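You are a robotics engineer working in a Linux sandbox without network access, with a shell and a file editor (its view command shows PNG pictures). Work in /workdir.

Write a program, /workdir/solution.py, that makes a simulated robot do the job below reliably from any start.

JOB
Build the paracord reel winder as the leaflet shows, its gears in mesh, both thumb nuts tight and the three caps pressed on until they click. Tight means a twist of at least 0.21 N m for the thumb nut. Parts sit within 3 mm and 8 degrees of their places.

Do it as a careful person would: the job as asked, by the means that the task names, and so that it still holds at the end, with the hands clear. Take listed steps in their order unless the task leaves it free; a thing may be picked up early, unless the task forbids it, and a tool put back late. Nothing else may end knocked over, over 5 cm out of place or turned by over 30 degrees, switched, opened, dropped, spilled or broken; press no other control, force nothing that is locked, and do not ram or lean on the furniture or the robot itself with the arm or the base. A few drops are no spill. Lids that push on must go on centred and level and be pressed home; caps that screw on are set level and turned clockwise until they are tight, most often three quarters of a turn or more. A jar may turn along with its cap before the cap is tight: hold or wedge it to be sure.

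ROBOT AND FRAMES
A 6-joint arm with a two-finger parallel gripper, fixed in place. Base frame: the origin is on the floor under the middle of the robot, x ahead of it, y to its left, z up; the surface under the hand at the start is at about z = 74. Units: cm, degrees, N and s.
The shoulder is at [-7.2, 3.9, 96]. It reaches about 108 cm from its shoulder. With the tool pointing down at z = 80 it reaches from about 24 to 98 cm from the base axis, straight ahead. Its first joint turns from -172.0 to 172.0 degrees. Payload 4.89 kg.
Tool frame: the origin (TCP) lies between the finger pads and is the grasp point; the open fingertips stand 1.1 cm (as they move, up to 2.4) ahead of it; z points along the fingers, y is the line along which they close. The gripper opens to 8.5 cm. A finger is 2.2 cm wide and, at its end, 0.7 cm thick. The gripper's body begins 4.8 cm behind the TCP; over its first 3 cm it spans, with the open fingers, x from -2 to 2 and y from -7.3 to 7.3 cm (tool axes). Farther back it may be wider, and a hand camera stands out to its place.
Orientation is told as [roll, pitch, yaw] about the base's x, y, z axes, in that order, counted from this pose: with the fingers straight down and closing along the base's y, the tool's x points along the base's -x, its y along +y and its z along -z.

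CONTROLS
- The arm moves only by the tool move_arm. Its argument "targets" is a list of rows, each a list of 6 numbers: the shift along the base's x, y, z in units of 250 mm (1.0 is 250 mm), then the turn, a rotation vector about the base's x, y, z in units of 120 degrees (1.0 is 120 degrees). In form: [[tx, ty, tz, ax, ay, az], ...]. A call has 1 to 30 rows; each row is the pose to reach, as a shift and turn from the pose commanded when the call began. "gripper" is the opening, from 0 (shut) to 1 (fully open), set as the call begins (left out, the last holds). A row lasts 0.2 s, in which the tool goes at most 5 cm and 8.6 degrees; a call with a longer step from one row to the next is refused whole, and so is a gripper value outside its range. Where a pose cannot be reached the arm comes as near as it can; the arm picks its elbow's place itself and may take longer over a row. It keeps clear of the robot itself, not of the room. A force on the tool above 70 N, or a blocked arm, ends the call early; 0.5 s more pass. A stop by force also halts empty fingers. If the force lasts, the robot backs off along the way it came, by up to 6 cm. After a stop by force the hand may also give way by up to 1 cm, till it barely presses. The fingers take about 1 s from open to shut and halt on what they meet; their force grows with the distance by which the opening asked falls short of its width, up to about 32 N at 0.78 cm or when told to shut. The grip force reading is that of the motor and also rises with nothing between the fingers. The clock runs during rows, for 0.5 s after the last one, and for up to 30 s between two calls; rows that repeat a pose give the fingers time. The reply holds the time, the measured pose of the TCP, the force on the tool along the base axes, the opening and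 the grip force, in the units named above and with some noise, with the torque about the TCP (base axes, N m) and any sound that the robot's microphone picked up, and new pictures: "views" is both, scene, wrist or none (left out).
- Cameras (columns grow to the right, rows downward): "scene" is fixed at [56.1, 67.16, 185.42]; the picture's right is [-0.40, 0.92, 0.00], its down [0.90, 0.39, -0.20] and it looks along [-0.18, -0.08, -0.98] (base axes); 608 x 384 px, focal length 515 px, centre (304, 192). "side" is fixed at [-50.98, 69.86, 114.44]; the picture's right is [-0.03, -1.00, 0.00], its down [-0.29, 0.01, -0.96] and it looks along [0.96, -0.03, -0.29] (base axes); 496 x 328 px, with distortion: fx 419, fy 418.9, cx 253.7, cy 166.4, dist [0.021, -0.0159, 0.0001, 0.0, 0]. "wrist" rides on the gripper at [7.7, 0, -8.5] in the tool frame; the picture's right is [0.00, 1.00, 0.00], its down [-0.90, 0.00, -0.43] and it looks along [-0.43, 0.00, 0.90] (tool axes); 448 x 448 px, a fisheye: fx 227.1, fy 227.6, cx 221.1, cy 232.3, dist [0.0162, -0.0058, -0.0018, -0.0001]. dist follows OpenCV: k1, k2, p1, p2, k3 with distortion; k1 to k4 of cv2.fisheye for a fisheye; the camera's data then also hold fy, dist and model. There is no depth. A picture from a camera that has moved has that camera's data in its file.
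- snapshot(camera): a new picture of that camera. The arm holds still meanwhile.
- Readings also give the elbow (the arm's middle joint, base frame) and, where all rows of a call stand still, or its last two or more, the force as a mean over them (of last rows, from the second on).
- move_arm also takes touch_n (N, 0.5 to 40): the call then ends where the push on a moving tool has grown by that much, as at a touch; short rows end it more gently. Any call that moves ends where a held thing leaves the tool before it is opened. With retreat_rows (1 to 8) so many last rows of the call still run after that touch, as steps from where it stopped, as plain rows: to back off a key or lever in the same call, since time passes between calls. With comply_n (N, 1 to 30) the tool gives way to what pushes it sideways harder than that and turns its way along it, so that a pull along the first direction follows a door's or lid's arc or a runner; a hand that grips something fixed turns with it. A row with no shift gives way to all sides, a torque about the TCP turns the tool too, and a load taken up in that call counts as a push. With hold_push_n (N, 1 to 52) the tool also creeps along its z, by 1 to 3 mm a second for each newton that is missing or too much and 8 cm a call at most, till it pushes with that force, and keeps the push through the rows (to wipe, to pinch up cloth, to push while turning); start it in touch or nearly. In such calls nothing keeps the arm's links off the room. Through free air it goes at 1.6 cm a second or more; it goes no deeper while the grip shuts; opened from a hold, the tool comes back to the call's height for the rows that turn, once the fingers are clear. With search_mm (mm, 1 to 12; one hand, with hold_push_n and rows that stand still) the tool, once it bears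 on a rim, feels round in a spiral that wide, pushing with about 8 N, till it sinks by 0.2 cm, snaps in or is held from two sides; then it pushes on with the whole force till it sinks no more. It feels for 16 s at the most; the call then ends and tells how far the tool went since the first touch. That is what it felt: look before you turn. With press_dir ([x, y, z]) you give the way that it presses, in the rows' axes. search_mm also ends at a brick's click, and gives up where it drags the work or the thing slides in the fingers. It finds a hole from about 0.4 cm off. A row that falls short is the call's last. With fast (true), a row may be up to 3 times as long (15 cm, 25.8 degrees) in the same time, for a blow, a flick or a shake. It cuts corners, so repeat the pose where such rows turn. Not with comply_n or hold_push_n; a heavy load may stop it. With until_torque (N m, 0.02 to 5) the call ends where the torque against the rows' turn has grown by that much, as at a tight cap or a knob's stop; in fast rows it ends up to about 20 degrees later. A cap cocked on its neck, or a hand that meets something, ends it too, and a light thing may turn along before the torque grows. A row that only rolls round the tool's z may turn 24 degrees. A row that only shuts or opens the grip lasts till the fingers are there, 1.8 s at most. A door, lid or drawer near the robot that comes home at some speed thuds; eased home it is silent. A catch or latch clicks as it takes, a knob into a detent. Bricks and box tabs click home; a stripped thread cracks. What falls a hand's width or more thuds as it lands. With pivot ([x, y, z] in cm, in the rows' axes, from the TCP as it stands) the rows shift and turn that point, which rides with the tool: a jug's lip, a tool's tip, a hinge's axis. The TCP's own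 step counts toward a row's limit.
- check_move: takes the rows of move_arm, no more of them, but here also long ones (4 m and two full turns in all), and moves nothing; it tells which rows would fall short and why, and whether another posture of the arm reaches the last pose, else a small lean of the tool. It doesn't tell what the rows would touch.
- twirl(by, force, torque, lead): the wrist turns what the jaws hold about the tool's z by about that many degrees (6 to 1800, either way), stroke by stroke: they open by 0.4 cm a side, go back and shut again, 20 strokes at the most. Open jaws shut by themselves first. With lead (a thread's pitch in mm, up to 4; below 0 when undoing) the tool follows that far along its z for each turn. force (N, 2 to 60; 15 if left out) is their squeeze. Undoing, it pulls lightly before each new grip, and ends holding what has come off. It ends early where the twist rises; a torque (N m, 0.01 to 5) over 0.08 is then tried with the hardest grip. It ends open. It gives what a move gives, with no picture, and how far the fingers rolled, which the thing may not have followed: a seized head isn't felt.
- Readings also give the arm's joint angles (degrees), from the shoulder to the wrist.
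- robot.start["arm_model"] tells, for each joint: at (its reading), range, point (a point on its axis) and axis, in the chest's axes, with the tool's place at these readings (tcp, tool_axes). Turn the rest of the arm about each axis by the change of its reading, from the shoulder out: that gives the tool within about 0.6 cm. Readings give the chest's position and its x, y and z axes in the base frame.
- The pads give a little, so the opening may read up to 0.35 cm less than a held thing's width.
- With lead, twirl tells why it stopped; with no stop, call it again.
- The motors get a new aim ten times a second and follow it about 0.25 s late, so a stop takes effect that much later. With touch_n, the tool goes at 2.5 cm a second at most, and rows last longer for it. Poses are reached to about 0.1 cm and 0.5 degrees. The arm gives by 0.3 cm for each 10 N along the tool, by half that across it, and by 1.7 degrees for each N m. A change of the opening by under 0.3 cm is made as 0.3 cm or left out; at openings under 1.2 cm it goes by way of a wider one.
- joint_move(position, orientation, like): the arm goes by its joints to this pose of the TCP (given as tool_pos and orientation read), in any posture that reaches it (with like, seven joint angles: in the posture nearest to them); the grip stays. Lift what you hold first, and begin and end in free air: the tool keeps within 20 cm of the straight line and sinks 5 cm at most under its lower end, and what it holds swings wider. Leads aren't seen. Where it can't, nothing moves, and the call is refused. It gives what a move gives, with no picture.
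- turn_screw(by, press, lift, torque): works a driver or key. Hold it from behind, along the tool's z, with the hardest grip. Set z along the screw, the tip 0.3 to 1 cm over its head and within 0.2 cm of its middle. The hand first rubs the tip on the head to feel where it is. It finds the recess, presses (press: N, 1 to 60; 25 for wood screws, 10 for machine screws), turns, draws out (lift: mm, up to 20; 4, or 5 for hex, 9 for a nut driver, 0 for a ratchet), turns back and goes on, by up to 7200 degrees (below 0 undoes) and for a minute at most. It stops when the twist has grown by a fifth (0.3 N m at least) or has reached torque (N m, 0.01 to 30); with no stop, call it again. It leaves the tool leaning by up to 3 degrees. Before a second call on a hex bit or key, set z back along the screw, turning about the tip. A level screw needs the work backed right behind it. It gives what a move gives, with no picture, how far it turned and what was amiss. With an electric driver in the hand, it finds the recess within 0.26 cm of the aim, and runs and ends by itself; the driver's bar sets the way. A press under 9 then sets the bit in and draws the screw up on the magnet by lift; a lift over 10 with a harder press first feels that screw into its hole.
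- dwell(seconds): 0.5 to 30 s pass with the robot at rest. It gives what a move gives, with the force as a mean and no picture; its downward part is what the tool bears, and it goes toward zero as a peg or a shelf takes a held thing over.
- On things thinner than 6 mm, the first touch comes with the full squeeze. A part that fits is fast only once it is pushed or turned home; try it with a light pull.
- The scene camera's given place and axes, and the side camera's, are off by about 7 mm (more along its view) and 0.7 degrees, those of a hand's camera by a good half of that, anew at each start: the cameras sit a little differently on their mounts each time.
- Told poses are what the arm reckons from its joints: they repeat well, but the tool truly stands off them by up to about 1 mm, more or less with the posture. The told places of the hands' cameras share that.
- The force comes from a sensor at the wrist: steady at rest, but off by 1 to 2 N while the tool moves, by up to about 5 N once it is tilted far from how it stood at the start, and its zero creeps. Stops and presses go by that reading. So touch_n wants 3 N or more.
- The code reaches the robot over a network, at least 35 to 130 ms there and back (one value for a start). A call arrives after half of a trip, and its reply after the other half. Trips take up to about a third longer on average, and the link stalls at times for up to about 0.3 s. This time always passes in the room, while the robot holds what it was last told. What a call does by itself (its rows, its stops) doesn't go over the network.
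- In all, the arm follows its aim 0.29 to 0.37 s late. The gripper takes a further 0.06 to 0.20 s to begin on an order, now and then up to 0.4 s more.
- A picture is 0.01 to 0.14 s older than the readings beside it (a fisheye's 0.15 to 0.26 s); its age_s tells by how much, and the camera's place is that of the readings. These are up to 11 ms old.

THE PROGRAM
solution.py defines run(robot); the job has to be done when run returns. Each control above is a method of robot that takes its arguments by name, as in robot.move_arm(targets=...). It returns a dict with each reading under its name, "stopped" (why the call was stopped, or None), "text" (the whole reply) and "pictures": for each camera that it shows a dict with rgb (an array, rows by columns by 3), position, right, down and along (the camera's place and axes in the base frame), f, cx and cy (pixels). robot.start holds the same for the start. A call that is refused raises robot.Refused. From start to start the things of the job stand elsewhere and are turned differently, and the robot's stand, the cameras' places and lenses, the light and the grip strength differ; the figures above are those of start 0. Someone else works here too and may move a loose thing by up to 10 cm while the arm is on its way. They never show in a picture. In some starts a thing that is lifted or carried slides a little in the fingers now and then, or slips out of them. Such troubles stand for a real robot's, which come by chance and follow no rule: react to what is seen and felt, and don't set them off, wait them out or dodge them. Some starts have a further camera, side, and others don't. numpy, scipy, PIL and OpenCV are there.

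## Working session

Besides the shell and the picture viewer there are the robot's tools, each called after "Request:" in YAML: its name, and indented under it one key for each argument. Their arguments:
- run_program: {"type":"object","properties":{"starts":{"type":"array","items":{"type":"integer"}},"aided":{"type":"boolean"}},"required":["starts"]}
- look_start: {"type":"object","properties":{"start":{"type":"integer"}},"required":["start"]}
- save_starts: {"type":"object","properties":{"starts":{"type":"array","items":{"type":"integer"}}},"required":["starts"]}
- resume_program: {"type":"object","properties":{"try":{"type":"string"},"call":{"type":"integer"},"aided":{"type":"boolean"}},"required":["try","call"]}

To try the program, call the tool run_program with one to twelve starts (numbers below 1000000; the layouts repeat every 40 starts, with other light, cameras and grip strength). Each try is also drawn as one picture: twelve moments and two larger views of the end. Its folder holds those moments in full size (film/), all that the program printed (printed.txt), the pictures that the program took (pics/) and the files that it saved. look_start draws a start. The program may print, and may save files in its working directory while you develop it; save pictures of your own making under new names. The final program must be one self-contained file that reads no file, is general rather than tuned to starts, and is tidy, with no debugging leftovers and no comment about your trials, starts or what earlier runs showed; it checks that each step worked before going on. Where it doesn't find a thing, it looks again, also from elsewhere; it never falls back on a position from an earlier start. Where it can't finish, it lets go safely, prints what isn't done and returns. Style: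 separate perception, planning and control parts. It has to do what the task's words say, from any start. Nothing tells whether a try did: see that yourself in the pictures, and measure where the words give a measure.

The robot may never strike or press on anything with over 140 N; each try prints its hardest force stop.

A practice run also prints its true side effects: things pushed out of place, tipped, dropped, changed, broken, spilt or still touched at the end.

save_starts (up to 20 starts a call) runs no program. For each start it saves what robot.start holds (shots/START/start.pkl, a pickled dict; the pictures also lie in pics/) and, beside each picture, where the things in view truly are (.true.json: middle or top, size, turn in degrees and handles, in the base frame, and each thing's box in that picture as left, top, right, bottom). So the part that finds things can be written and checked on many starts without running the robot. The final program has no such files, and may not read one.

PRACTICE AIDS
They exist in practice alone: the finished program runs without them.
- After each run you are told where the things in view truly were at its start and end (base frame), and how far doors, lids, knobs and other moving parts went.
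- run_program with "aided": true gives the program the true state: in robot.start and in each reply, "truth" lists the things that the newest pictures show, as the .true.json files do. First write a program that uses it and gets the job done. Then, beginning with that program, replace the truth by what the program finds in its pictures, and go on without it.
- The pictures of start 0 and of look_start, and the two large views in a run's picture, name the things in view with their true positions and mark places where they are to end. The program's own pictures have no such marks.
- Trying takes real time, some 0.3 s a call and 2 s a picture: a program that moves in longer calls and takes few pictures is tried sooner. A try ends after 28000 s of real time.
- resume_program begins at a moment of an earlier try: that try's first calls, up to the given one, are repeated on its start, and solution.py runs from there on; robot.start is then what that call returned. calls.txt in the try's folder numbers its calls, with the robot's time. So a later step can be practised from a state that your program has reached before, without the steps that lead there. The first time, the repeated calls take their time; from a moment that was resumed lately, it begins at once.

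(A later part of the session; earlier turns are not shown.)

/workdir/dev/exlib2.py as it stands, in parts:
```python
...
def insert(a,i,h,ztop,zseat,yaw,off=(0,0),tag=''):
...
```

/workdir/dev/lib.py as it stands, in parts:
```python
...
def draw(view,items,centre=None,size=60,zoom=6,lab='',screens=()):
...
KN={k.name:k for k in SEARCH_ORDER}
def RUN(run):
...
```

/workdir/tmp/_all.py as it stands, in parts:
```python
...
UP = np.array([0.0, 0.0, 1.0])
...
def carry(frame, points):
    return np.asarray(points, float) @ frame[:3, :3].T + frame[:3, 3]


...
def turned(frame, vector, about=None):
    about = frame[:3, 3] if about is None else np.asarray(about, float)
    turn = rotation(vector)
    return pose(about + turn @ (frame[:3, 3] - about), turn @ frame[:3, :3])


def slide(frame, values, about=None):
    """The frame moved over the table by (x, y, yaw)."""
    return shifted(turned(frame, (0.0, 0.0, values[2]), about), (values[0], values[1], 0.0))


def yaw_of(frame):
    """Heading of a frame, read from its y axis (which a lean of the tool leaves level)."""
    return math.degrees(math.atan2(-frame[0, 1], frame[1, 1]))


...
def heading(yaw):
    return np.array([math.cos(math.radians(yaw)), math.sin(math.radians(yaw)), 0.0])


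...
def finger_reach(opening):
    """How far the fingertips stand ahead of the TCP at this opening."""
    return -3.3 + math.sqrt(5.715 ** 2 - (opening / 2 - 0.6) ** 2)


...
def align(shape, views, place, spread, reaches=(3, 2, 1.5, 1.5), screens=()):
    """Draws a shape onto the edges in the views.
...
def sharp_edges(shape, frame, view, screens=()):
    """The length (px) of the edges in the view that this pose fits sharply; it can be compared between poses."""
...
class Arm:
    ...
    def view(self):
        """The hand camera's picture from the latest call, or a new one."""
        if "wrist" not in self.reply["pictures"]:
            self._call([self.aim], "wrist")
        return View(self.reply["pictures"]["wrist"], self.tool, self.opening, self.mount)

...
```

Request:
run_program:
  starts: [56,40,45,55,17,18,20,21,22,23,25,26]
  aided: true

```text
start 56: the program ran to its end; ended at 1204 s after 472 calls; force stops 0; side effects: none; picture: runs/025_start56/film.png
truly, at the start (base frame, cm): winder base middle [48.1, 58.7, 79.4], turned -41.0 degrees; shaft bush middle [16.3, 63.5, 74.4], turned 108.0 degrees; large gear middle [32.9, 55.7, 76.3], turned -172.0 degrees; shaft bush middle [33.6, 88.2, 74.4], turned -41.0 degrees; middle gear middle [24.9, 73.3, 75.2], turned -152.0 degrees; shaft bush middle [27.6, 62.0, 74.4], turned 142.0 degrees; small gear middle [6.5, 75.4, 76.3], turned 79.0 degrees; pillar middle [19.8, 82.5, 75.7], turned -80.0 degrees; pillar middle [40.7, 90.0, 75.7], turned -64.0 degrees; bridge plate middle [31.0, 43.2, 75.6], turned -39.0 degrees; crank middle [44.4, 48.7, 76.0], turned -53.0 degrees; winder reel middle [54.6, 36.2, 76.0], turned -33.0 degrees; cord guide middle [77.3, 39.0, 78.9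], turned -68.0 degrees; shaft cap middle [44.5, 31.3, 74.7], turned -11.0 degrees; shaft cap middle [79.1, 51.2, 74.7], turned -40.0 degrees; shaft cap middle [43.8, 40.3, 74.7], turned 57.0 degrees
truly, at the end (base frame, cm): winder base middle [48.1, 58.7, 79.4], turned -41.0 degrees; shaft bush middle [46.9, 59.8, 75.8], turned 107.0 degrees; large gear middle [42.5, 63.5, 78.6], turned -130.0 degrees; shaft bush middle [50.4, 56.8, 75.8], turned -30.0 degrees; middle gear middle [46.9, 59.7, 77.5], turned -151.0 degrees; shaft bush middle [42.5, 63.5, 75.8], turned 142.0 degrees; small gear middle [50.3, 56.8, 78.6], turned 49.0 degrees; pillar middle [38.3, 67.2, 77.1], turned -81.0 degrees; pillar middle [55.2, 52.6, 77.1], turned -44.0 degrees; bridge plate middle [46.8, 59.9, 79.2], turned -41.0 degrees; crank middle [41.5, 62.3, 81.8], turned 50.0 degrees; winder reel middle [50.4, 56.8, 81.8], turned -40.0 degrees; cord guide middle [58.3, 50.0, 78.8], turned -43.0 degrees; shaft cap middle [46.9, 59.8, 80.7], turned -10.0 degrees; shaft cap middle [50.3, 56.8, 84.7], turned -35.0 degrees; shaft cap middle [42.5, 63.5, 82.1], turned 56.0 degrees
grip 22.8 done 17 sim 1204 real 782 calls 472 the bush has slid in the fingers#44; set_down; search:bush0; set_down; search:cord guide88; the cap has slid in the fingers#425; set_down; search:cap0

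start 40: the program ran to its end; ended at 1155 s after 447 calls; force stops 0; side effects: none; picture: runs/025_start40/film.png
truly, at the start (base frame, cm): winder base middle [41.9, 59.9, 79.4], turned -45.0 degrees; shaft bush middle [19.5, 62.8, 74.4], turned -129.0 degrees; large gear middle [22.3, 80.9, 76.3], turned 123.0 degrees; shaft bush middle [34.0, 84.8, 74.4], turned 54.0 degrees; middle gear middle [25.9, 96.1, 75.2], turned -149.0 degrees; shaft bush middle [15.1, 92.2, 74.4], turned 92.0 degrees; small gear middle [18.1, 71.4, 76.3], turned 90.0 degrees; pillar middle [7.2, 72.3, 75.7], turned 28.0 degrees; pillar middle [30.8, 77.6, 75.7], turned -57.0 degrees; bridge plate middle [20.3, 52.8, 75.6], turned -43.0 degrees; crank middle [44.5, 41.8, 76.0], turned 15.0 degrees; winder reel middle [63.1, 43.4, 76.0], turned 136.0 degrees; cord guide middle [74.5, 40.7, 78.9], turned -38.0 degrees; shaft cap middle [54.0, 42.2, 74.7], turned 172.0 degrees; shaft cap middle [63.6, 30.5, 74.7], turned 118.0 degrees; shaft cap middle [37.8, 36.6, 74.7], turned -146.0 degrees
truly, at the end (base frame, cm): winder base middle [41.9, 59.9, 79.4], turned -45.0 degrees; shaft bush middle [36.7, 65.1, 75.8], turned -129.0 degrees; large gear middle [36.7, 65.1, 78.6], turned 135.0 degrees; shaft bush middle [40.8, 61.0, 75.8], turned 59.0 degrees; middle gear middle [40.8, 61.1, 77.5], turned 165.0 degrees; shaft bush middle [44.1, 57.8, 75.8], turned 85.0 degrees; small gear middle [44.1, 57.8, 78.6], turned 135.0 degrees; pillar middle [48.6, 53.2, 77.1], turned 33.0 degrees; pillar middle [32.7, 69.1, 77.1], turned -52.0 degrees; bridge plate middle [40.7, 61.2, 79.2], turned -45.0 degrees; crank middle [35.6, 63.9, 81.8], turned 45.0 degrees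; winder reel middle [44.1, 57.9, 81.8], turned 135.0 degrees; cord guide middle [51.5, 50.4, 78.8], turned 135.0 degrees; shaft cap middle [40.8, 61.0, 80.7], turned 178.0 degrees; shaft cap middle [44.0, 57.8, 84.7], turned 98.0 degrees; shaft cap middle [36.7, 65.1, 82.1], turned -142.0 degrees
grip 29.3 done 17 sim 1155 real 721 calls 447 the part has slipped#47; search:bush0; the part has slipped#132; search:large gear0; search:cord guide0

start 45: the program ran to its end; ended at 1192 s after 447 calls; force stops 0; side effects: none; picture: runs/025_start45/film.png
truly, at the start (base frame, cm): winder base middle [50.4, 66.8, 79.4], turned -54.0 degrees; shaft bush middle [39.7, 95.0, 74.4], turned -119.0 degrees; large gear middle [20.1, 72.2, 76.3], turned 58.0 degrees; shaft bush middle [26.1, 62.1, 74.4], turned 37.0 degrees; middle gear middle [11.8, 82.1, 75.2], turned 114.0 degrees; shaft bush middle [29.1, 71.1, 74.4], turned 68.0 degrees; small gear middle [34.3, 64.5, 76.3], turned -147.0 degrees; pillar middle [20.4, 96.4, 75.7], turned 46.0 degrees; pillar middle [43.2, 60.2, 75.7], turned 165.0 degrees; bridge plate middle [37.9, 49.2, 75.6], turned -46.0 degrees; crank middle [30.5, 82.8, 76.0], turned -175.0 degrees; winder reel middle [55.3, 44.1, 76.0], turned 146.0 degrees; cord guide middle [78.6, 44.1, 78.9], turned -26.0 degrees; shaft cap middle [61.9, 30.8, 74.7], turned -91.0 degrees; shaft cap middle [76.8, 59.3, 74.7], turned -124.0 degrees; shaft cap middle [88.4, 59.4, 74.7], turned 113.0 degrees
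truly, at the end (base frame, cm): winder base middle [50.4, 66.8, 79.4], turned -54.0 degrees; shaft bush middle [52.2, 64.4, 75.8], turned -113.0 degrees; large gear middle [46.1, 72.8, 78.6], turned 36.0 degrees; shaft bush middle [46.1, 72.8, 75.8], turned 33.0 degrees; middle gear middle [49.5, 68.1, 77.5], turned 117.0 degrees; shaft bush middle [49.5, 68.1, 75.8], turned 65.0 degrees; small gear middle [52.2, 64.4, 78.6], turned -144.0 degrees; pillar middle [56.1, 59.2, 77.1], turned 42.0 degrees; pillar middle [42.8, 77.2, 77.1], turned 179.0 degrees; bridge plate middle [49.5, 68.2, 79.2], turned -54.0 degrees; crank middle [44.8, 71.8, 81.8], turned 36.0 degrees; winder reel middle [52.2, 64.4, 81.8], turned 126.0 degrees; cord guide middle [58.4, 56.1, 78.8], turned 126.0 degrees; shaft cap middle [46.1, 72.8, 82.1], turned -46.0 degrees; shaft cap middle [52.2, 64.4, 84.7], turned -108.0 degrees; shaft cap middle [49.5, 68.1, 80.7], turned 49.0 degrees
Stopped because the hand cannot get at the cord guide. Not fitted: cord guide.
grip 36.7 done 16 sim 1192 real 775 calls 447 search:pillar0; search:cord guide88; the hand cannot get at the cord guide#445

start 55: the program ran to its end; ended at 1045 s after 416 calls; force stops 0; side effects: none; picture: runs/025_start55/film.png
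truly, at the start (base frame, cm): winder base middle [52.6, 51.3, 79.4], turned -54.0 degrees; shaft bush middle [18.2, 60.4, 74.4], turned 23.0 degrees; large gear middle [24.2, 71.3, 76.3], turned 64.0 degrees; shaft bush middle [43.1, 68.0, 74.4], turned -116.0 degrees; middle gear middle [10.6, 71.6, 75.2], turned -140.0 degrees; shaft bush middle [36.9, 51.9, 74.4], turned 72.0 degrees; small gear middle [30.3, 77.8, 76.3], turned 31.0 degrees; pillar middle [14.7, 55.7, 75.7], turned -123.0 degrees; pillar middle [21.5, 56.0, 75.7], turned 45.0 degrees; bridge plate middle [34.8, 40.2, 75.6], turned -34.0 degrees; crank middle [30.4, 58.3, 76.0], turned 47.0 degrees; winder reel middle [57.5, 27.3, 76.0], turned 67.0 degrees; cord guide middle [69.7, 25.5, 78.9], turned -32.0 degrees; shaft cap middle [86.3, 46.6, 74.7], turned -150.0 degrees; shaft cap middle [74.0, 19.2, 74.7], turned -43.0 degrees; shaft cap middle [51.0, 38.9, 74.7], turned 137.0 degrees
truly, at the end (base frame, cm): winder base middle [52.5, 51.3, 79.4], turned -54.0 degrees; shaft bush middle [54.3, 48.8, 75.8], turned 16.0 degrees; large gear middle [48.2, 57.2, 78.6], turned 36.0 degrees; shaft bush middle [48.2, 57.2, 75.8], turned -120.0 degrees; middle gear middle [51.6, 52.5, 77.5], turned -144.0 degrees; shaft bush middle [51.6, 52.6, 75.8], turned 69.0 degrees; small gear middle [54.3, 48.9, 78.6], turned 37.0 degrees; pillar middle [58.1, 43.6, 77.1], turned -127.0 degrees; pillar middle [44.9, 61.7, 77.1], turned 41.0 degrees; bridge plate middle [51.5, 52.6, 79.2], turned -54.0 degrees; crank middle [46.9, 56.2, 81.8], turned 36.0 degrees; winder reel middle [54.3, 48.8, 81.8], turned 36.0 degrees; cord guide middle [60.5, 40.4, 78.8], turned -53.0 degrees; shaft cap middle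 [51.6, 52.5, 80.7], turned -164.0 degrees; shaft cap middle [54.3, 48.8, 84.7], turned -57.0 degrees; shaft cap middle [48.2, 57.2, 82.1], turned 133.0 degrees
grip 31.3 done 17 sim 1045 real 679 calls 416 search:cord guide0

start 17: the program ran to its end; ended at 1151 s after 445 calls; force stops 0; side effects: none; picture: runs/025_start17/film.png
truly, at the start (base frame, cm): winder base middle [53.8, 58.9, 79.4], turned -41.0 degrees; shaft bush middle [40.7, 86.7, 74.4], turned 23.0 degrees; large gear middle [18.2, 78.2, 76.3], turned 84.0 degrees; shaft bush middle [29.7, 64.3, 74.4], turned 133.0 degrees; middle gear middle [34.1, 72.2, 75.2], turned 159.0 degrees; shaft bush middle [20.7, 58.2, 74.4], turned -126.0 degrees; small gear middle [30.3, 86.8, 76.3], turned -114.0 degrees; pillar middle [19.1, 62.0, 75.7], turned 99.0 degrees; pillar middle [26.6, 55.5, 75.7], turned 23.0 degrees; bridge plate middle [42.3, 54.2, 75.6], turned -48.0 degrees; crank middle [40.2, 40.8, 76.0], turned 41.0 degrees; winder reel middle [79.1, 39.5, 76.0], turned -60.0 degrees; cord guide middle [69.7, 35.9, 78.9], turned -70.0 degrees; shaft cap middle [48.2, 34.4, 74.7], turned -132.0 degrees; shaft cap middle [44.9, 37.8, 74.7], turned 28.0 degrees; shaft cap middle [54.0, 37.4, 74.7], turned -102.0 degrees
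truly, at the end (base frame, cm): winder base middle [53.8, 58.9, 79.4], turned -41.0 degrees; shaft bush middle [56.1, 56.9, 75.8], turned 16.0 degrees; large gear middle [48.3, 63.7, 78.6], turned 49.0 degrees; shaft bush middle [48.3, 63.7, 75.8], turned 132.0 degrees; middle gear middle [52.6, 60.0, 77.5], turned 149.0 degrees; shaft bush middle [52.6, 60.0, 75.8], turned -126.0 degrees; small gear middle [56.1, 57.0, 78.6], turned -132.0 degrees; pillar middle [61.0, 52.8, 77.1], turned 99.0 degrees; pillar middle [44.0, 67.4, 77.1], turned 23.0 degrees; bridge plate middle [52.5, 60.1, 79.2], turned -40.0 degrees; crank middle [47.2, 62.5, 81.8], turned 49.0 degrees; winder reel middle [56.2, 57.0, 81.8], turned -42.0 degrees; cord guide middle [64.1, 50.2, 78.8], turned -40.0 degrees; shaft cap middle [56.1, 57.0, 84.7], turned -132.0 degrees; shaft cap middle [52.6, 59.9, 80.7], turned 27.0 degrees; shaft cap middle [48.2, 63.7, 82.1], turned -102.0 degrees
grip 40.0 done 17 sim 1151 real 732 calls 445 the bush has slid in the fingers#73; set_down; search:bush0; search:cord guide0

start 18: the program ran to its end; ended at 1179 s after 444 calls; force stops 0; side effects: none; picture: runs/025_start18/film.png
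truly, at the start (base frame, cm): winder base middle [74.9, 10.0, 79.4], turned -86.0 degrees; shaft bush middle [68.8, 46.5, 74.4], turned -1.0 degrees; large gear middle [62.5, 23.4, 76.3], turned -75.0 degrees; shaft bush middle [48.8, 25.5, 74.4], turned 90.0 degrees; middle gear middle [86.3, 49.1, 75.2], turned 135.0 degrees; shaft bush middle [74.7, 32.8, 74.4], turned 169.0 degrees; small gear middle [61.0, 35.1, 76.3], turned -86.0 degrees; pillar middle [62.3, 41.6, 75.7], turned -38.0 degrees; pillar middle [70.4, 33.5, 75.7], turned -109.0 degrees; bridge plate middle [52.6, 9.1, 75.6], turned -96.0 degrees; crank middle [62.1, 3.8, 76.0], turned -71.0 degrees; winder reel middle [53.3, -17.8, 76.0], turned -29.0 degrees; cord guide middle [86.9, -26.7, 78.9], turned -118.0 degrees; shaft cap middle [51.8, -8.1, 74.7], turned 76.0 degrees; shaft cap middle [61.4, 11.9, 74.7], turned -119.0 degrees; shaft cap middle [76.6, -17.8, 74.7], turned -117.0 degrees
truly, at the end (base frame, cm): winder base middle [74.9, 10.0, 79.4], turned -86.0 degrees; shaft bush middle [74.8, 11.6, 75.8], turned 3.0 degrees; large gear middle [74.4, 17.4, 78.6], turned -86.0 degrees; shaft bush middle [75.1, 7.0, 75.8], turned 94.0 degrees; middle gear middle [74.8, 11.6, 77.5], turned 144.0 degrees; shaft bush middle [74.4, 17.4, 75.8], turned 172.0 degrees; small gear middle [75.1, 7.0, 78.6], turned -86.0 degrees; pillar middle [75.5, 0.6, 77.1], turned -34.0 degrees; pillar middle [74.1, 22.9, 77.1], turned -106.0 degrees; bridge plate middle [74.8, 11.8, 79.2], turned -87.0 degrees; crank middle [72.8, 17.3, 81.8], turned 4.0 degrees; winder reel middle [75.1, 7.0, 81.8], turned 4.0 degrees; cord guide middle [75.7, -3.4, 78.8], turned -87.0 degrees; shaft cap middle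 [74.8, 11.6, 80.7], turned 80.0 degrees; shaft cap middle [74.4, 17.4, 82.1], turned -117.0 degrees; shaft cap middle [75.1, 7.0, 84.7], turned -113.0 degrees
grip 25.9 done 17 sim 1178 real 730 calls 444 feel_round; feel_round; the bridge plate does not go into its pl#170; set_down; search:bridge plate0

start 20: the program ran to its end; ended at 1001 s after 397 calls; force stops 0; side effects: none; picture: runs/025_start20/film.png
truly, at the start (base frame, cm): winder base middle [44.8, 52.1, 79.4], turned -50.0 degrees; shaft bush middle [9.6, 77.0, 74.4], turned -141.0 degrees; large gear middle [34.0, 83.7, 76.3], turned -140.0 degrees; shaft bush middle [29.6, 73.7, 74.4], turned 82.0 degrees; middle gear middle [17.4, 73.0, 75.2], turned 29.0 degrees; shaft bush middle [27.7, 66.7, 74.4], turned 153.0 degrees; small gear middle [9.5, 65.8, 76.3], turned 7.0 degrees; pillar middle [22.4, 48.4, 75.7], turned 29.0 degrees; pillar middle [36.6, 72.2, 75.7], turned 50.0 degrees; bridge plate middle [31.5, 48.7, 75.6], turned -41.0 degrees; crank middle [51.3, 29.2, 76.0], turned -47.0 degrees; winder reel middle [71.4, 23.3, 76.0], turned 89.0 degrees; cord guide middle [69.4, 35.5, 78.9], turned -51.0 degrees; shaft cap middle [45.0, 32.5, 74.7], turned 138.0 degrees; shaft cap middle [53.9, 21.7, 74.7], turned 118.0 degrees; shaft cap middle [73.1, 41.0, 74.7], turned -130.0 degrees
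truly, at the end (base frame, cm): winder base middle [44.8, 52.1, 79.4], turned -50.0 degrees; shaft bush middle [43.8, 53.3, 75.8], turned -141.0 degrees; large gear middle [40.1, 57.7, 78.6], turned -140.0 degrees; shaft bush middle [40.1, 57.7, 75.8], turned 82.0 degrees; middle gear middle [43.8, 53.3, 77.5], turned 20.0 degrees; shaft bush middle [46.8, 49.8, 75.8], turned 143.0 degrees; small gear middle [46.7, 49.8, 78.6], turned 36.0 degrees; pillar middle [50.9, 44.9, 77.1], turned 29.0 degrees; pillar middle [36.4, 62.0, 77.1], turned 50.0 degrees; bridge plate middle [43.7, 53.5, 79.2], turned -50.0 degrees; crank middle [38.9, 56.7, 81.8], turned 40.0 degrees; winder reel middle [46.7, 49.8, 81.8], turned 126.0 degrees; cord guide middle [53.5, 41.8, 78.8], turned -48.0 degrees; shaft cap middle [40.1, 57.7, 82.1], turned 138.0 degrees; shaft cap middle [43.8, 53.3, 80.7], turned 118.0 degrees; shaft cap middle [46.8, 49.8, 84.7], turned -130.0 degrees
grip 35.4 done 17 sim 1001 real 627 calls 397

start 21: the program ran to its end; ended at 1074 s after 424 calls; force stops 0; side effects: none; picture: runs/025_start21/film.png
truly, at the start (base frame, cm): winder base middle [42.4, 52.9, 79.4], turned -54.0 degrees; shaft bush middle [28.0, 92.9, 74.4], turned 107.0 degrees; large gear middle [18.7, 75.8, 76.3], turned -125.0 degrees; shaft bush middle [12.6, 61.8, 74.4], turned -144.0 degrees; middle gear middle [37.4, 89.8, 75.2], turned 37.0 degrees; shaft bush middle [19.7, 59.5, 74.4], turned -72.0 degrees; small gear middle [29.9, 80.1, 76.3], turned -126.0 degrees; pillar middle [24.5, 66.4, 75.7], turned -55.0 degrees; pillar middle [32.4, 70.1, 75.7], turned -19.0 degrees; bridge plate middle [31.5, 46.3, 75.6], turned -42.0 degrees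; crank middle [59.3, 19.5, 76.0], turned 74.0 degrees; winder reel middle [55.0, 31.8, 76.0], turned 163.0 degrees; cord guide middle [68.2, 38.2, 78.9], turned -61.0 degrees; shaft cap middle [45.8, 24.2, 74.7], turned 74.0 degrees; shaft cap middle [65.5, 29.0, 74.7], turned -136.0 degrees; shaft cap middle [73.9, 34.6, 74.7], turned 119.0 degrees
truly, at the end (base frame, cm): winder base middle [42.4, 52.9, 79.4], turned -54.0 degrees; shaft bush middle [44.1, 50.5, 75.8], turned 118.0 degrees; large gear middle [38.0, 58.8, 78.6], turned -144.0 degrees; shaft bush middle [41.4, 54.2, 75.8], turned -148.0 degrees; middle gear middle [41.4, 54.1, 77.5], turned 16.0 degrees; shaft bush middle [38.0, 58.8, 75.8], turned -76.0 degrees; small gear middle [44.1, 50.5, 78.6], turned -145.0 degrees; pillar middle [34.7, 63.3, 77.1], turned -59.0 degrees; pillar middle [48.0, 45.3, 77.1], turned -23.0 degrees; bridge plate middle [41.3, 54.3, 79.2], turned -54.0 degrees; crank middle [36.7, 57.8, 81.8], turned 36.0 degrees; winder reel middle [44.1, 50.5, 81.8], turned 126.0 degrees; cord guide middle [50.4, 42.0, 78.8], turned -53.0 degrees; shaft cap middle [38.0, 58.8, 82.1], turned 70.0 degrees; shaft cap middle [41.4, 54.1, 80.7], turned -140.0 degrees; shaft cap middle [44.1, 50.4, 84.7], turned 115.0 degrees
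grip 39.6 done 17 sim 1074 real 664 calls 424 the bush has slid in the fingers#73; set_down; search:bush0

start 22: the program ran to its end; ended at 1011 s after 417 calls; force stops 0; side effects: none; picture: runs/025_start22/film.png
truly, at the start (base frame, cm): winder base middle [53.1, 57.8, 79.4], turned -51.0 degrees; shaft bush middle [29.0, 55.2, 74.4], turned 133.0 degrees; large gear middle [31.7, 69.3, 76.3], turned -29.0 degrees; shaft bush middle [44.5, 51.8, 74.4], turned 170.0 degrees; middle gear middle [31.4, 87.0, 75.2], turned 73.0 degrees; shaft bush middle [26.8, 64.8, 74.4], turned -149.0 degrees; small gear middle [23.4, 59.1, 76.3], turned -50.0 degrees; pillar middle [26.4, 76.3, 75.7], turned 73.0 degrees; pillar middle [40.8, 73.2, 75.7], turned -16.0 degrees; bridge plate middle [41.6, 42.1, 75.6], turned -45.0 degrees; crank middle [54.7, 28.9, 76.0], turned -133.0 degrees; winder reel middle [68.0, 39.3, 76.0], turned -70.0 degrees; cord guide middle [81.5, 43.2, 78.9], turned -79.0 degrees; shaft cap middle [33.3, 59.4, 74.7], turned -100.0 degrees; shaft cap middle [49.9, 43.5, 74.7], turned -145.0 degrees; shaft cap middle [65.9, 27.0, 74.7], turned 162.0 degrees
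truly, at the end (base frame, cm): winder base middle [53.0, 57.8, 79.4], turned -51.0 degrees; shaft bush middle [48.4, 63.5, 75.8], turned 132.0 degrees; large gear middle [48.4, 63.5, 78.6], turned -51.0 degrees; shaft bush middle [52.1, 59.0, 75.8], turned 169.0 degrees; middle gear middle [52.0, 59.0, 77.5], turned 79.0 degrees; shaft bush middle [54.9, 55.5, 75.8], turned -153.0 degrees; small gear middle [54.9, 55.5, 78.6], turned -50.0 degrees; pillar middle [58.9, 50.4, 77.1], turned 72.0 degrees; pillar middle [44.9, 67.9, 77.1], turned -18.0 degrees; bridge plate middle [51.9, 59.2, 79.2], turned -51.0 degrees; crank middle [47.1, 62.5, 81.8], turned 39.0 degrees; winder reel middle [54.9, 55.5, 81.8], turned -49.0 degrees; cord guide middle [61.5, 47.3, 78.8], turned -51.0 degrees; shaft cap middle [52.0, 59.0, 80.7], turned -101.0 degrees; shaft cap middle [54.9, 55.5, 84.7], turned -146.0 degrees; shaft cap middle [48.4, 63.5, 82.1], turned 161.0 degrees
grip 34.1 done 17 sim 1010 real 621 calls 417 search:cord guide0

start 23: the program ran to its end; ended at 998 s after 405 calls; force stops 0; side effects: none; picture: runs/025_start23/film.png
truly, at the start (base frame, cm): winder base middle [58.6, 61.1, 79.4], turned -42.0 degrees; shaft bush middle [27.6, 82.1, 74.4], turned 107.0 degrees; large gear middle [27.1, 70.9, 76.3], turned -150.0 degrees; shaft bush middle [41.9, 70.9, 74.4], turned -63.0 degrees; middle gear middle [38.7, 83.9, 75.2], turned -104.0 degrees; shaft bush middle [27.1, 89.0, 74.4], turned -104.0 degrees; small gear middle [18.5, 76.4, 76.3], turned 142.0 degrees; pillar middle [36.5, 96.4, 75.7], turned 0.0 degrees; pillar middle [9.5, 76.1, 75.7], turned 156.0 degrees; bridge plate middle [41.4, 58.8, 75.6],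 turned -46.0 degrees; crank middle [67.4, 34.5, 76.0], turned 113.0 degrees; winder reel middle [58.9, 40.9, 76.0], turned 99.0 degrees; cord guide middle [83.3, 37.6, 78.9], turned -18.0 degrees; shaft cap middle [69.9, 40.7, 74.7], turned 165.0 degrees; shaft cap middle [80.2, 30.5, 74.7], turned -5.0 degrees; shaft cap middle [91.2, 53.7, 74.7], turned -152.0 degrees
truly, at the end (base frame, cm): winder base middle [58.7, 61.1, 79.4], turned -42.0 degrees; shaft bush middle [53.2, 66.0, 75.8], turned 104.0 degrees; large gear middle [53.2, 66.0, 78.6], turned -133.0 degrees; shaft bush middle [57.5, 62.2, 75.8], turned -65.0 degrees; middle gear middle [57.5, 62.1, 77.5], turned -113.0 degrees; shaft bush middle [60.9, 59.1, 75.8], turned -101.0 degrees; small gear middle [60.9, 59.1, 78.6], turned 140.0 degrees; pillar middle [65.7, 54.7, 77.1], turned -3.0 degrees; pillar middle [49.1, 69.8, 77.1], turned 154.0 degrees; bridge plate middle [57.4, 62.3, 79.2], turned -42.0 degrees; crank middle [52.1, 64.8, 81.8], turned 47.0 degrees; winder reel middle [61.0, 59.1, 81.8], turned 140.0 degrees; cord guide middle [68.6, 52.1, 78.8], turned -42.0 degrees; shaft cap middle [53.2, 66.0, 82.1], turned 162.0 degrees; shaft cap middle [57.5, 62.2, 80.7], turned -27.0 degrees; shaft cap middle [60.9, 59.1, 84.7], turned -164.0 degrees
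grip 43.5 done 17 sim 998 real 637 calls 405

start 25: the program ran to its end; ended at 1134 s after 443 calls; force stops 0; side effects: none; picture: runs/025_start25/film.png
truly, at the start (base frame, cm): winder base middle [39.3, 64.1, 79.4], turned -38.0 degrees; shaft bush middle [7.6, 69.2, 74.4], turned 32.0 degrees; large gear middle [11.0, 79.1, 76.3], turned 64.0 degrees; shaft bush middle [27.6, 81.1, 74.4], turned -81.0 degrees; middle gear middle [24.1, 87.0, 75.2], turned 35.0 degrees; shaft bush middle [22.4, 78.6, 74.4], turned -125.0 degrees; small gear middle [21.4, 66.9, 76.3], turned -57.0 degrees; pillar middle [30.0, 57.4, 75.7], turned -106.0 degrees; pillar middle [17.0, 52.1, 75.7], turned 37.0 degrees; bridge plate middle [29.0, 47.5, 75.6], turned -44.0 degrees; crank middle [36.1, 52.0, 76.0], turned -74.0 degrees; winder reel middle [56.2, 24.8, 76.0], turned 15.0 degrees; cord guide middle [74.9, 43.8, 78.9], turned -17.0 degrees; shaft cap middle [48.0, 32.7, 74.7], turned 139.0 degrees; shaft cap middle [46.5, 38.3, 74.7], turned 173.0 degrees; shaft cap middle [71.3, 37.1, 74.7], turned 104.0 degrees
truly, at the end (base frame, cm): winder base middle [39.3, 64.1, 79.4], turned -38.0 degrees; shaft bush middle [38.0, 65.1, 75.8], turned 35.0 degrees; large gear middle [33.4, 68.6, 78.6], turned 53.0 degrees; shaft bush middle [41.6, 62.3, 75.8], turned -73.0 degrees; middle gear middle [38.0, 65.0, 77.5], turned 32.0 degrees; shaft bush middle [33.4, 68.6, 75.8], turned -122.0 degrees; small gear middle [41.7, 62.3, 78.6], turned -38.0 degrees; pillar middle [29.0, 72.0, 77.1], turned -104.0 degrees; pillar middle [46.7, 58.3, 77.1], turned 29.0 degrees; bridge plate middle [37.9, 65.2, 79.2], turned -37.0 degrees; crank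 middle [32.4, 67.3, 81.8], turned 53.0 degrees; winder reel middle [41.7, 62.3, 81.8], turned 52.0 degrees; cord guide middle [50.0, 55.9, 78.8], turned -37.0 degrees; shaft cap middle [38.0, 65.1, 80.7], turned 141.0 degrees; shaft cap middle [33.4, 68.6, 82.1], turned 175.0 degrees; shaft cap middle [41.6, 62.3, 84.7], turned 106.0 degrees
grip 27.7 done 17 sim 1134 real 701 calls 443 the bush has slid in the fingers#73; set_down; search:bush0; the fingers did not close on the large g#137; search:large gear0; feel_round

start 26: the program ran to its end; ended at 1037 s after 402 calls; force stops 0; side effects: none; picture: runs/025_start26/film.png
truly, at the start (base frame, cm): winder base middle [35.5, 64.0, 79.4], turned -48.0 degrees; shaft bush middle [-1.3, 76.7, 74.4], turned -79.0 degrees; large gear middle [18.9, 78.9, 76.3], turned 129.0 degrees; shaft bush middle [20.1, 49.2, 74.4], turned -40.0 degrees; middle gear middle [15.3, 90.0, 75.2], turned -60.0 degrees; shaft bush middle [31.4, 96.0, 74.4], turned -120.0 degrees; small gear middle [7.9, 83.3, 76.3], turned 159.0 degrees; pillar middle [24.7, 83.9, 75.7], turned -69.0 degrees; pillar middle [12.1, 71.4, 75.7], turned -150.0 degrees; bridge plate middle [23.6, 53.8, 75.6], turned -44.0 degrees; crank middle [51.7, 49.8, 76.0], turned -28.0 degrees; winder reel middle [49.8, 38.2, 76.0], turned -61.0 degrees; cord guide middle [71.8, 48.2, 78.9], turned -70.0 degrees; shaft cap middle [59.8, 36.4, 74.7], turned -87.0 degrees; shaft cap middle [68.1, 36.3, 74.7], turned -177.0 degrees; shaft cap middle [45.3, 45.0, 74.7], turned 23.0 degrees
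truly, at the end (base frame, cm): winder base middle [35.5, 64.0, 79.4], turned -48.0 degrees; shaft bush middle [30.6, 69.5, 75.8], turned -77.0 degrees; large gear middle [30.5, 69.5, 78.6], turned 132.0 degrees; shaft bush middle [34.4, 65.3, 75.8], turned -18.0 degrees; middle gear middle [34.4, 65.2, 77.5], turned -58.0 degrees; shaft bush middle [37.4, 61.8, 75.8], turned -98.0 degrees; small gear middle [37.5, 61.8, 78.6], turned 132.0 degrees; pillar middle [26.8, 73.7, 77.1], turned -68.0 degrees; pillar middle [41.7, 57.0, 77.1], turned -147.0 degrees; bridge plate middle [34.3, 65.3, 79.2], turned -48.0 degrees; crank middle [29.3, 68.4, 81.8], turned 42.0 degrees; winder reel middle [37.6, 61.8, 81.8], turned -48.0 degrees; cord guide middle [44.4, 54.0, 78.8], turned -48.0 degrees; shaft cap middle [34.4, 65.2, 80.7], turned -95.0 degrees; shaft cap middle [37.5, 61.8, 84.7], turned 156.0 degrees; shaft cap middle [30.5, 69.5, 82.1], turned 24.0 degrees
grip 22.9 done 17 sim 1037 real 634 calls 402 search:pillar0
```

```bash
cd /workdir && cp -r src bak/src_025; for s in 17 21 25 56; do echo == $s; grep -B9 "has slid" runs/025_start$s/log.txt | grep "truth-held\|fit_held\|take\|plan_move\|slid" | cut -c1-150; done; echo == 18; grep -B32 "does not go" runs/025_start18/log.txt | cut -c1-150; for s in 45 26; do echo == $s;  grep -B9 "search (pillar" runs/025_start$s/log.txt | cut -c1-150; done; grep -A12 "is_seated  -> False" runs/025_start45/log.txt | tail -14 | cut -c1-150
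```

```text
== 17
   plan_move  -> (bush[40.62 86.68 74.06]/-0.0,G[c3.8 lean30 yaw30 o3.8],R[c0.7 [56.05 56.96 75.41]/29.4],True)  
    truth-held [-0.18 -0.04 -0.01] -0 [1.8, 1.8, 0.9] 0
   fit_held  -> [ 0.8  -0.04  2.83]/26.4/t150  
   take  -> None t192 #72 F-0.5 w1.77  foot[-27.99  12.43   1.98] 
    truth-held [-0.02 -0.03  0.04] -0 [1.8, 1.8, 0.9] 0
   fit_held  -> None  
  ! hover the bush has slid in the fingers #73
== 21
   plan_move  -> (bush[28.02 92.83 74.  ]/0.0,G[c3.8 lean-30 yaw-70 o3.8],R[c0.7 [44.12 50.41 75.35]/-3.8],True)  
    truth-held [ 0.14  0.04 -0.07] -0 [1.8, 1.8, 0.9] 0
   fit_held  -> [-0.88 -0.02  2.75]/-67.0/t150  
   take  -> None t190 #72 F-1.3 w1.80  foot[-40.69  12.05   2.02] 
    truth-held [0.16 0.03 0.05] 0 [1.8, 1.8, 0.9] 0
   fit_held  -> None  
  ! hover the bush has slid in the fingers #73
== 25
   plan_move  -> (bush[27.63 81.1  74.07]/0.0,G[c0.0 lean0 yaw80 o3.8],R[c2.1 [41.67 62.26 78.12]/2.4],True)  
    truth-held [0.01 0.04 0.  ] -0 [1.8, 1.8, 0.9] 0
   fit_held  -> [-0.   -0.06  2.57]/80.3  
   take  -> None t189 #72 F-0.7 w1.79  foot[-19.6    6.38   2.06] 
    truth-held [-0.02  0.12  0.1 ] -0 [1.8, 1.8, 0.9] 0
   fit_held  -> None  
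  ! hover the bush has slid in the fingers #73
== 56
   plan_move  -> (bush[27.54 61.93 74.09]/-0.0,G[c0.0 lean0 yaw-0 o3.8],R[c0.7 [42.46 63.55 75.44]/-0.6],True)  
    truth-held [-0.04  0.02  0.02] 0 [1.8, 1.8, 0.9] 0
   fit_held  -> [-0.07 -0.02  2.59]/-0.2  
   take  -> None t110 #43 F0.0 w1.76  foot[-17.61 -10.89   2.02] 
    truth-held [-0.    0.08  0.06] -0 [1.8, 1.8, 0.9] 0
   fit_held  -> None  
  ! hover the bush has slid in the fingers #44
   plan_move  -> (cap[79.06 51.29 74.06]/-0.0,G[c9.8 lean20 yaw85 o4.4],R[c0.0 [50.35 56.83 84.07]/19.2],True)  
    truth-held [ 0.04 -0.02  0.06] 0 [2.4, 2.4, 1.4] 0
   fit_held  -> [ 0.66 -0.01  2.83]/84.5/t160  
   take  -> None t1084 #424 F-0.7 w2.37  foot[28.31 14.61  1.95] 
    truth-held [0.03 0.01 0.08] -0 [2.4, 2.4, 1.4] 0
   fit_held  -> None  
  ! hover the cap has slid in the fingers #425
== 18
   fit_held  -> [-0.01  0.06  3.4 ]/30.0  
   take  -> None t367 #139 F-0.4 w1.80  foot[-32.31 -10.69   1.97] 
    truth-held [ 0.1  -0.08  0.04] 0 [1.8, 1.8, 3.4] 0
   fit_held  -> [-0.    0.01  3.4 ]/30.0  
   refit_base  -> [74.95 10.05 74.06]/-86.5  
   hover  -> [75.52  0.63 75.44]/3.5 t375 #141 F0.0 w1.80  foot[9.43 0.03 8.3 ] 
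   sink (5.86,10.00) -> True t385 #144 F4.1 w1.80  foot[9.43 0.   1.4 ] 
   lower  -> None t385 #144 F4.1 w1.80  foot[9.43 0.   1.4 ] 
   is_seated  -> True  
   complete (pillar@9.4) -> None t390 #147 F-0.2 w2.76  
   plan_move  -> (bridge plate[52.71 10.01 75.26]/83.6,G[c0.0 lean0 yaw-96 o6.0],R[c0.3 [74.84 11.8  78.86]/-86.5],True)  
   aim_at  -> True t396 #149 F0.0 w6.04  
    truth-held [-0.89 -0.02  0.06] -180 [25.6, 4.0, 0.8] 0
   fit_held  -> [-0.01  0.    1.52]/179.9  
   take  -> None t404 #153 F-1.0 w4.00  foot[ -1.29 -22.2    3.2 ] 
    truth-held [-0.83  0.04  0.04] -179 [25.6, 4.0, 0.8] 0
   fit_held  -> [ 0.01 -0.02  1.52]/179.9  
   refit_base  -> [74.94 10.07 74.06]/-86.4  
   hover  -> [74.83 11.82 78.86]/-86.4 t415 #156 F0.0 w4.00  foot[-1.82 -0.   12.41] 
   sink (6.57,10.00) -> False t423 #158 F0.5 w4.00 S foot[-1.76  0.03  6.93] 
   wiggle ([74.86 11.82 80.99],1.50) -> None t429 #159 F4.0 w4.00  foot[-1.75 -0.    6.93] 
   sink (2.28,10.00) -> False t431 #160 F1.9 w4.00 S foot[-1.75  0.01  6.93] 
   wiggle ([74.84 11.82 80.99],1.50) -> None t437 #161 F4.1 w4.00  foot[-1.75  0.03  6.93] 
   sink (2.28,10.00) -> False t439 #162 F2.0 w4.00 S foot[-1.75  0.02  6.93] 
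   give_way () -> None t441 #163 F6.4 w4.00  foot[-1.75  0.04  6.93] 
   sink (2.28,10.00) -> False t443 #164 F1.6 w4.00 S foot[-1.75  0.04  6.93] 
   feel_round () -> None t460 #165 F7.6 w4.00  foot[-1.74 -0.2   6.92] 
   sink (2.27,10.00) -> False t462 #166 F2.3 w4.00 S foot[-1.76 -0.21  6.92] 
   give_way () -> None t464 #167 F6.5 w4.00  foot[-1.8  -0.23  6.92] 
   sink (2.27,10.00) -> False t465 #168 F1.7 w4.00 S foot[-1.8  -0.23  6.92] 
   feel_round () -> None t483 #169 F7.7 w4.00  foot[-1.81 -0.52  6.91] 
   sink (2.26,10.00) -> False t484 #170 F1.7 w4.00 S foot[-1.92 -0.52  6.9 ] 
  ! lower the bridge plate does not go into its place #170
== 45
   refit_base  -> [50.5  66.84 74.1 ]/-53.9  
   hover  -> [46.16 72.79 75.48]/-3.9 t128 #45 F0.0 w1.76  foot[-7.35 -0.02  9.7 ] 
   sink (7.30,10.00) -> True t139 #48 F3.3 w1.76  foot[-7.37 -0.04  1.42] 
   lower  -> None t139 #48 F3.3 w1.76  foot[-7.37 -0.04  1.42] 
   is_seated  -> True  
   complete (bush@-7.4) -> None t143 #51 F-0.2 w2.77  
   plan_move  -> (bush[29.1  71.07 74.13]/0.0,G[c0.0 lean0 yaw90 o3.8],R[c0.7 [49.56 68.12 75.48]/-3.9],True)  
   aim_at  -> False t149 #53 F0.0 w3.74  
   recognise  -> (inf,pillar[47.37 57.1  74.1 ]/-0.0) t153 #55 F0.0 w8.50  
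   search (pillar[43.19 60.24 74.1 ]/-0.0,bush@-1.6) -> pillar[47.37 57.1  74.1 ]/-0.0 t153 #55 F0.0 w8.50  
== 26
   refit_base  -> [35.36 64.06 74.1 ]/-48.2  
   hover  -> [37.34 61.85 75.48]/21.8 t200 #73 F0.0 w1.77  foot[ 2.96  0.01 12.38] 
   sink (9.91,10.00) -> True t214 #76 F3.5 w1.77  foot[3.02 0.08 1.41] 
   lower  -> None t214 #76 F3.5 w1.77  foot[3.02 0.08 1.41] 
   is_seated  -> True  
   complete (bush@3.0) -> None t219 #79 F-0.3 w2.75  (24s)
   plan_move  -> (small gear[ 7.84 83.27 74.1 ]/69.4,G[c0.0 lean0 yaw179 o4.1],R[c0.7 [37.34 61.85 76.38]/41.8],True)  
   aim_at  -> False t226 #81 F0.0 w4.08  
   recognise  -> (inf,pillar[17.73 66.51 74.1 ]/0.0) t230 #83 F0.0 w8.50  
   search (pillar[12.09 71.4  74.1 ]/0.0,small gear@3.0) -> pillar[17.73 66.51 74.1 ]/0.0 t230 #83 F0.0 w8.50  
   is_seated  -> False  
   find_on_pin  -> (0.00,None)  
   find_fallen  -> (0.02,cord guide[70.34 41.57 74.85]/136.3/t88)  
   find_fallen  -> (1.44,cord guide[77.88 50.46 74.85]/-29.7/t88)  
   recognise  -> (1.44,cord guide[77.88 50.46 74.85]/-29.7/t88) t1081 #424 F0.0 w8.50  (29s)
   find_fallen  -> (12.32,cord guide[47.1  42.88 76.05]/-136.1/t88)  (23s)
   find_fallen  -> (21.68,cord guide[38.57 49.03 76.15]/-45.2/t93)  
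   recognise  -> (21.68,cord guide[38.57 49.03 76.15]/-45.2/t93) t1130 #435 F0.0 w8.50  (39s)
   find_fallen  -> (19.65,cord guide[40.61 48.13 76.15]/-47.7/t93)  (26s)
   find_fallen  -> (42.73,cord guide[46.98 45.89 74.85]/-45.9/t88)  
   recognise  -> (42.73,cord guide[46.98 45.89 74.85]/-45.9/t88) t1182 #445 F0.0 w8.50  (42s)
   search (cord guide[58.47 55.9  74.45]/-53.8,cord guide@13.4) -> cord guide[46.98 45.89 74.85]/-45.9/t88 t1182 #445 F0.0 w8.50  (124s)
   plan_move  -> None  
```

```bash
cd /workdir && export OMP_NUM_THREADS=1; cat tmp/h4.py | head -40; cat > tmp/h7.py <<'E'
import sys; sys.path.insert(0,'/workdir/dev'); from lib import *
ims=[]
for s,n in ((17,73),(21,73),(25,73),(56,44),(56,425)):
    r,v,sc=[x for x in RUN(f'025_start{s}') if x[0]['n']==n][0]; kind=KN[r['part']]; held=r['held']; view=v
    frame, ahead = view.tool @ held, heading(yaw_of(view.tool))
    pads = carry(view.tool, (finger_reach(view.opening) - 0.7) * UP)
    def fitted(shift=0.0, spin=0.0, tip=0.0):
        def place(values, _=None):
            return turned(slide(frame, values[:3] + shift * ahead + spin * UP), (tip + values[3]) * view.tool[:3, 1], pads)
        values, _ = align(kind.shape, [view], place, (0.15, 0.1, 1e-3, 5.0 if tip else 1e-3), (4, 2.5, 1.5))
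        return sharp_edges(kind.shape, place(values), view), place(values)
    own=fitted(); riv=[fitted(shift=shift) for shift in (-1.0, -0.7, -0.4, 0.4, 0.7, 1.0)] + [fitted(tip=tip) for tip in (-22, -11, 11, 22)]
    print(s,n,round(own[0],1),[round(x[0],1) for x in riv])
    c=carry(frame,(0,0,0.5))
    ims.append(np.vstack([draw(v,[],c,30,4.5),draw(v,[(kind.shape,own[1])],c,30,4.5),draw(v,[(kind.shape,max(riv,key=lambda x:x[0])[1])],c,30,4.5)]))
cv2.imwrite('tmp/o.png',np.hstack(ims))
E
python3 tmp/h7.py
```

```text
exec(open('dev/lib.py').read())
import time
D=pickle.load(open('tmp/held.pkl','rb'))
def scene_of(r):
    sc=Scene(Table(*r['table'])); sc.leaflet=r['leaflet']; sc.base=r['base']; sc.loose=[Part(KN[n],f) for n,f in r['loose']]; sc.built={STEPS[i]:f for i,f in r['built']}
    return sc
t=time.time(); N={}
for d in D:
    k=KN[d['kind']]; r=d['hover']; v=View(r['pic'],r['tool'],r['opening'],r['mount']); fr=v.tool@d['held']; ah=heading(yaw_of(v.tool))
    h=fit_held(k,d['held'],v)
    if h is None: print(d['run'],d['i'],k.name,'None'); continue
    f2=v.tool@h; dx=(f2-fr)[:3,3]@ah; dy=wrap(yaw_of(f2)-yaw_of(fr))
    if abs(dx)>0.1 or abs(dy)>1.5: print(d['run'],d['i'],k.name,'dx %.2f spin %.1f'%(dx,dy),d['t1'])
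    pads=carry(v.tool,(finger_reach(v.opening)-0.7)*UP)
    res=[]
    for p in (shifted(fr,0.28*ah),shifted(fr,-0.7*ah),shifted(fr,0.7*ah),turned(fr,18*v.tool[:3,1],pads),shifted(fr,0.6*UP)):
        h=fit_held(k,inverse(v.tool)@p,v); res.append(0 if h is None else 1 if gap((v.tool@h)[:3,3],f2[:3,3])<0.12 else 2)
    N.setdefault(k.name,[]).append(res)
print(time.time()-t)
for k in N:
    a=np.array(N[k]); print(k,[tuple(np.bincount(a[:,j],minlength=3).tolist()) for j in range(a.shape[1])])
17 73 14.2 [np.float64(13.2), np.float64(4.6), np.float64(14.7), np.float64(9.9), np.float64(10.7), np.float64(9.3), np.float64(15.4), np.float64(29.0), np.float64(20.3), np.float64(6.5)]
21 73 17.4 [np.float64(6.8), np.float64(5.6), np.float64(4.7), np.float64(6.4), np.float64(3.8), np.float64(1.4), np.float64(16.9), np.float64(17.7), np.float64(28.9), np.float64(11.4)]
25 73 18.0 [np.float64(11.1), np.float64(16.1), np.float64(16.5), np.float64(9.1), np.float64(15.0), np.float64(6.7), np.float64(19.0), np.float64(18.6), np.float64(26.7), np.float64(20.6)]
56 44 17.3 [np.float64(5.8), np.float64(12.3), np.float64(12.2), np.float64(10.5), np.float64(8.6), np.float64(6.0), np.float64(21.1), np.float64(23.2), np.float64(26.5), np.float64(17.7)]
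56 425 13.5 [np.float64(4.4), np.float64(-2.5), np.float64(2.3), np.float64(1.3), np.float64(3.2), np.float64(1.1), np.float64(11.4), np.float64(21.0), np.float64(14.7), np.float64(1.5)]
```

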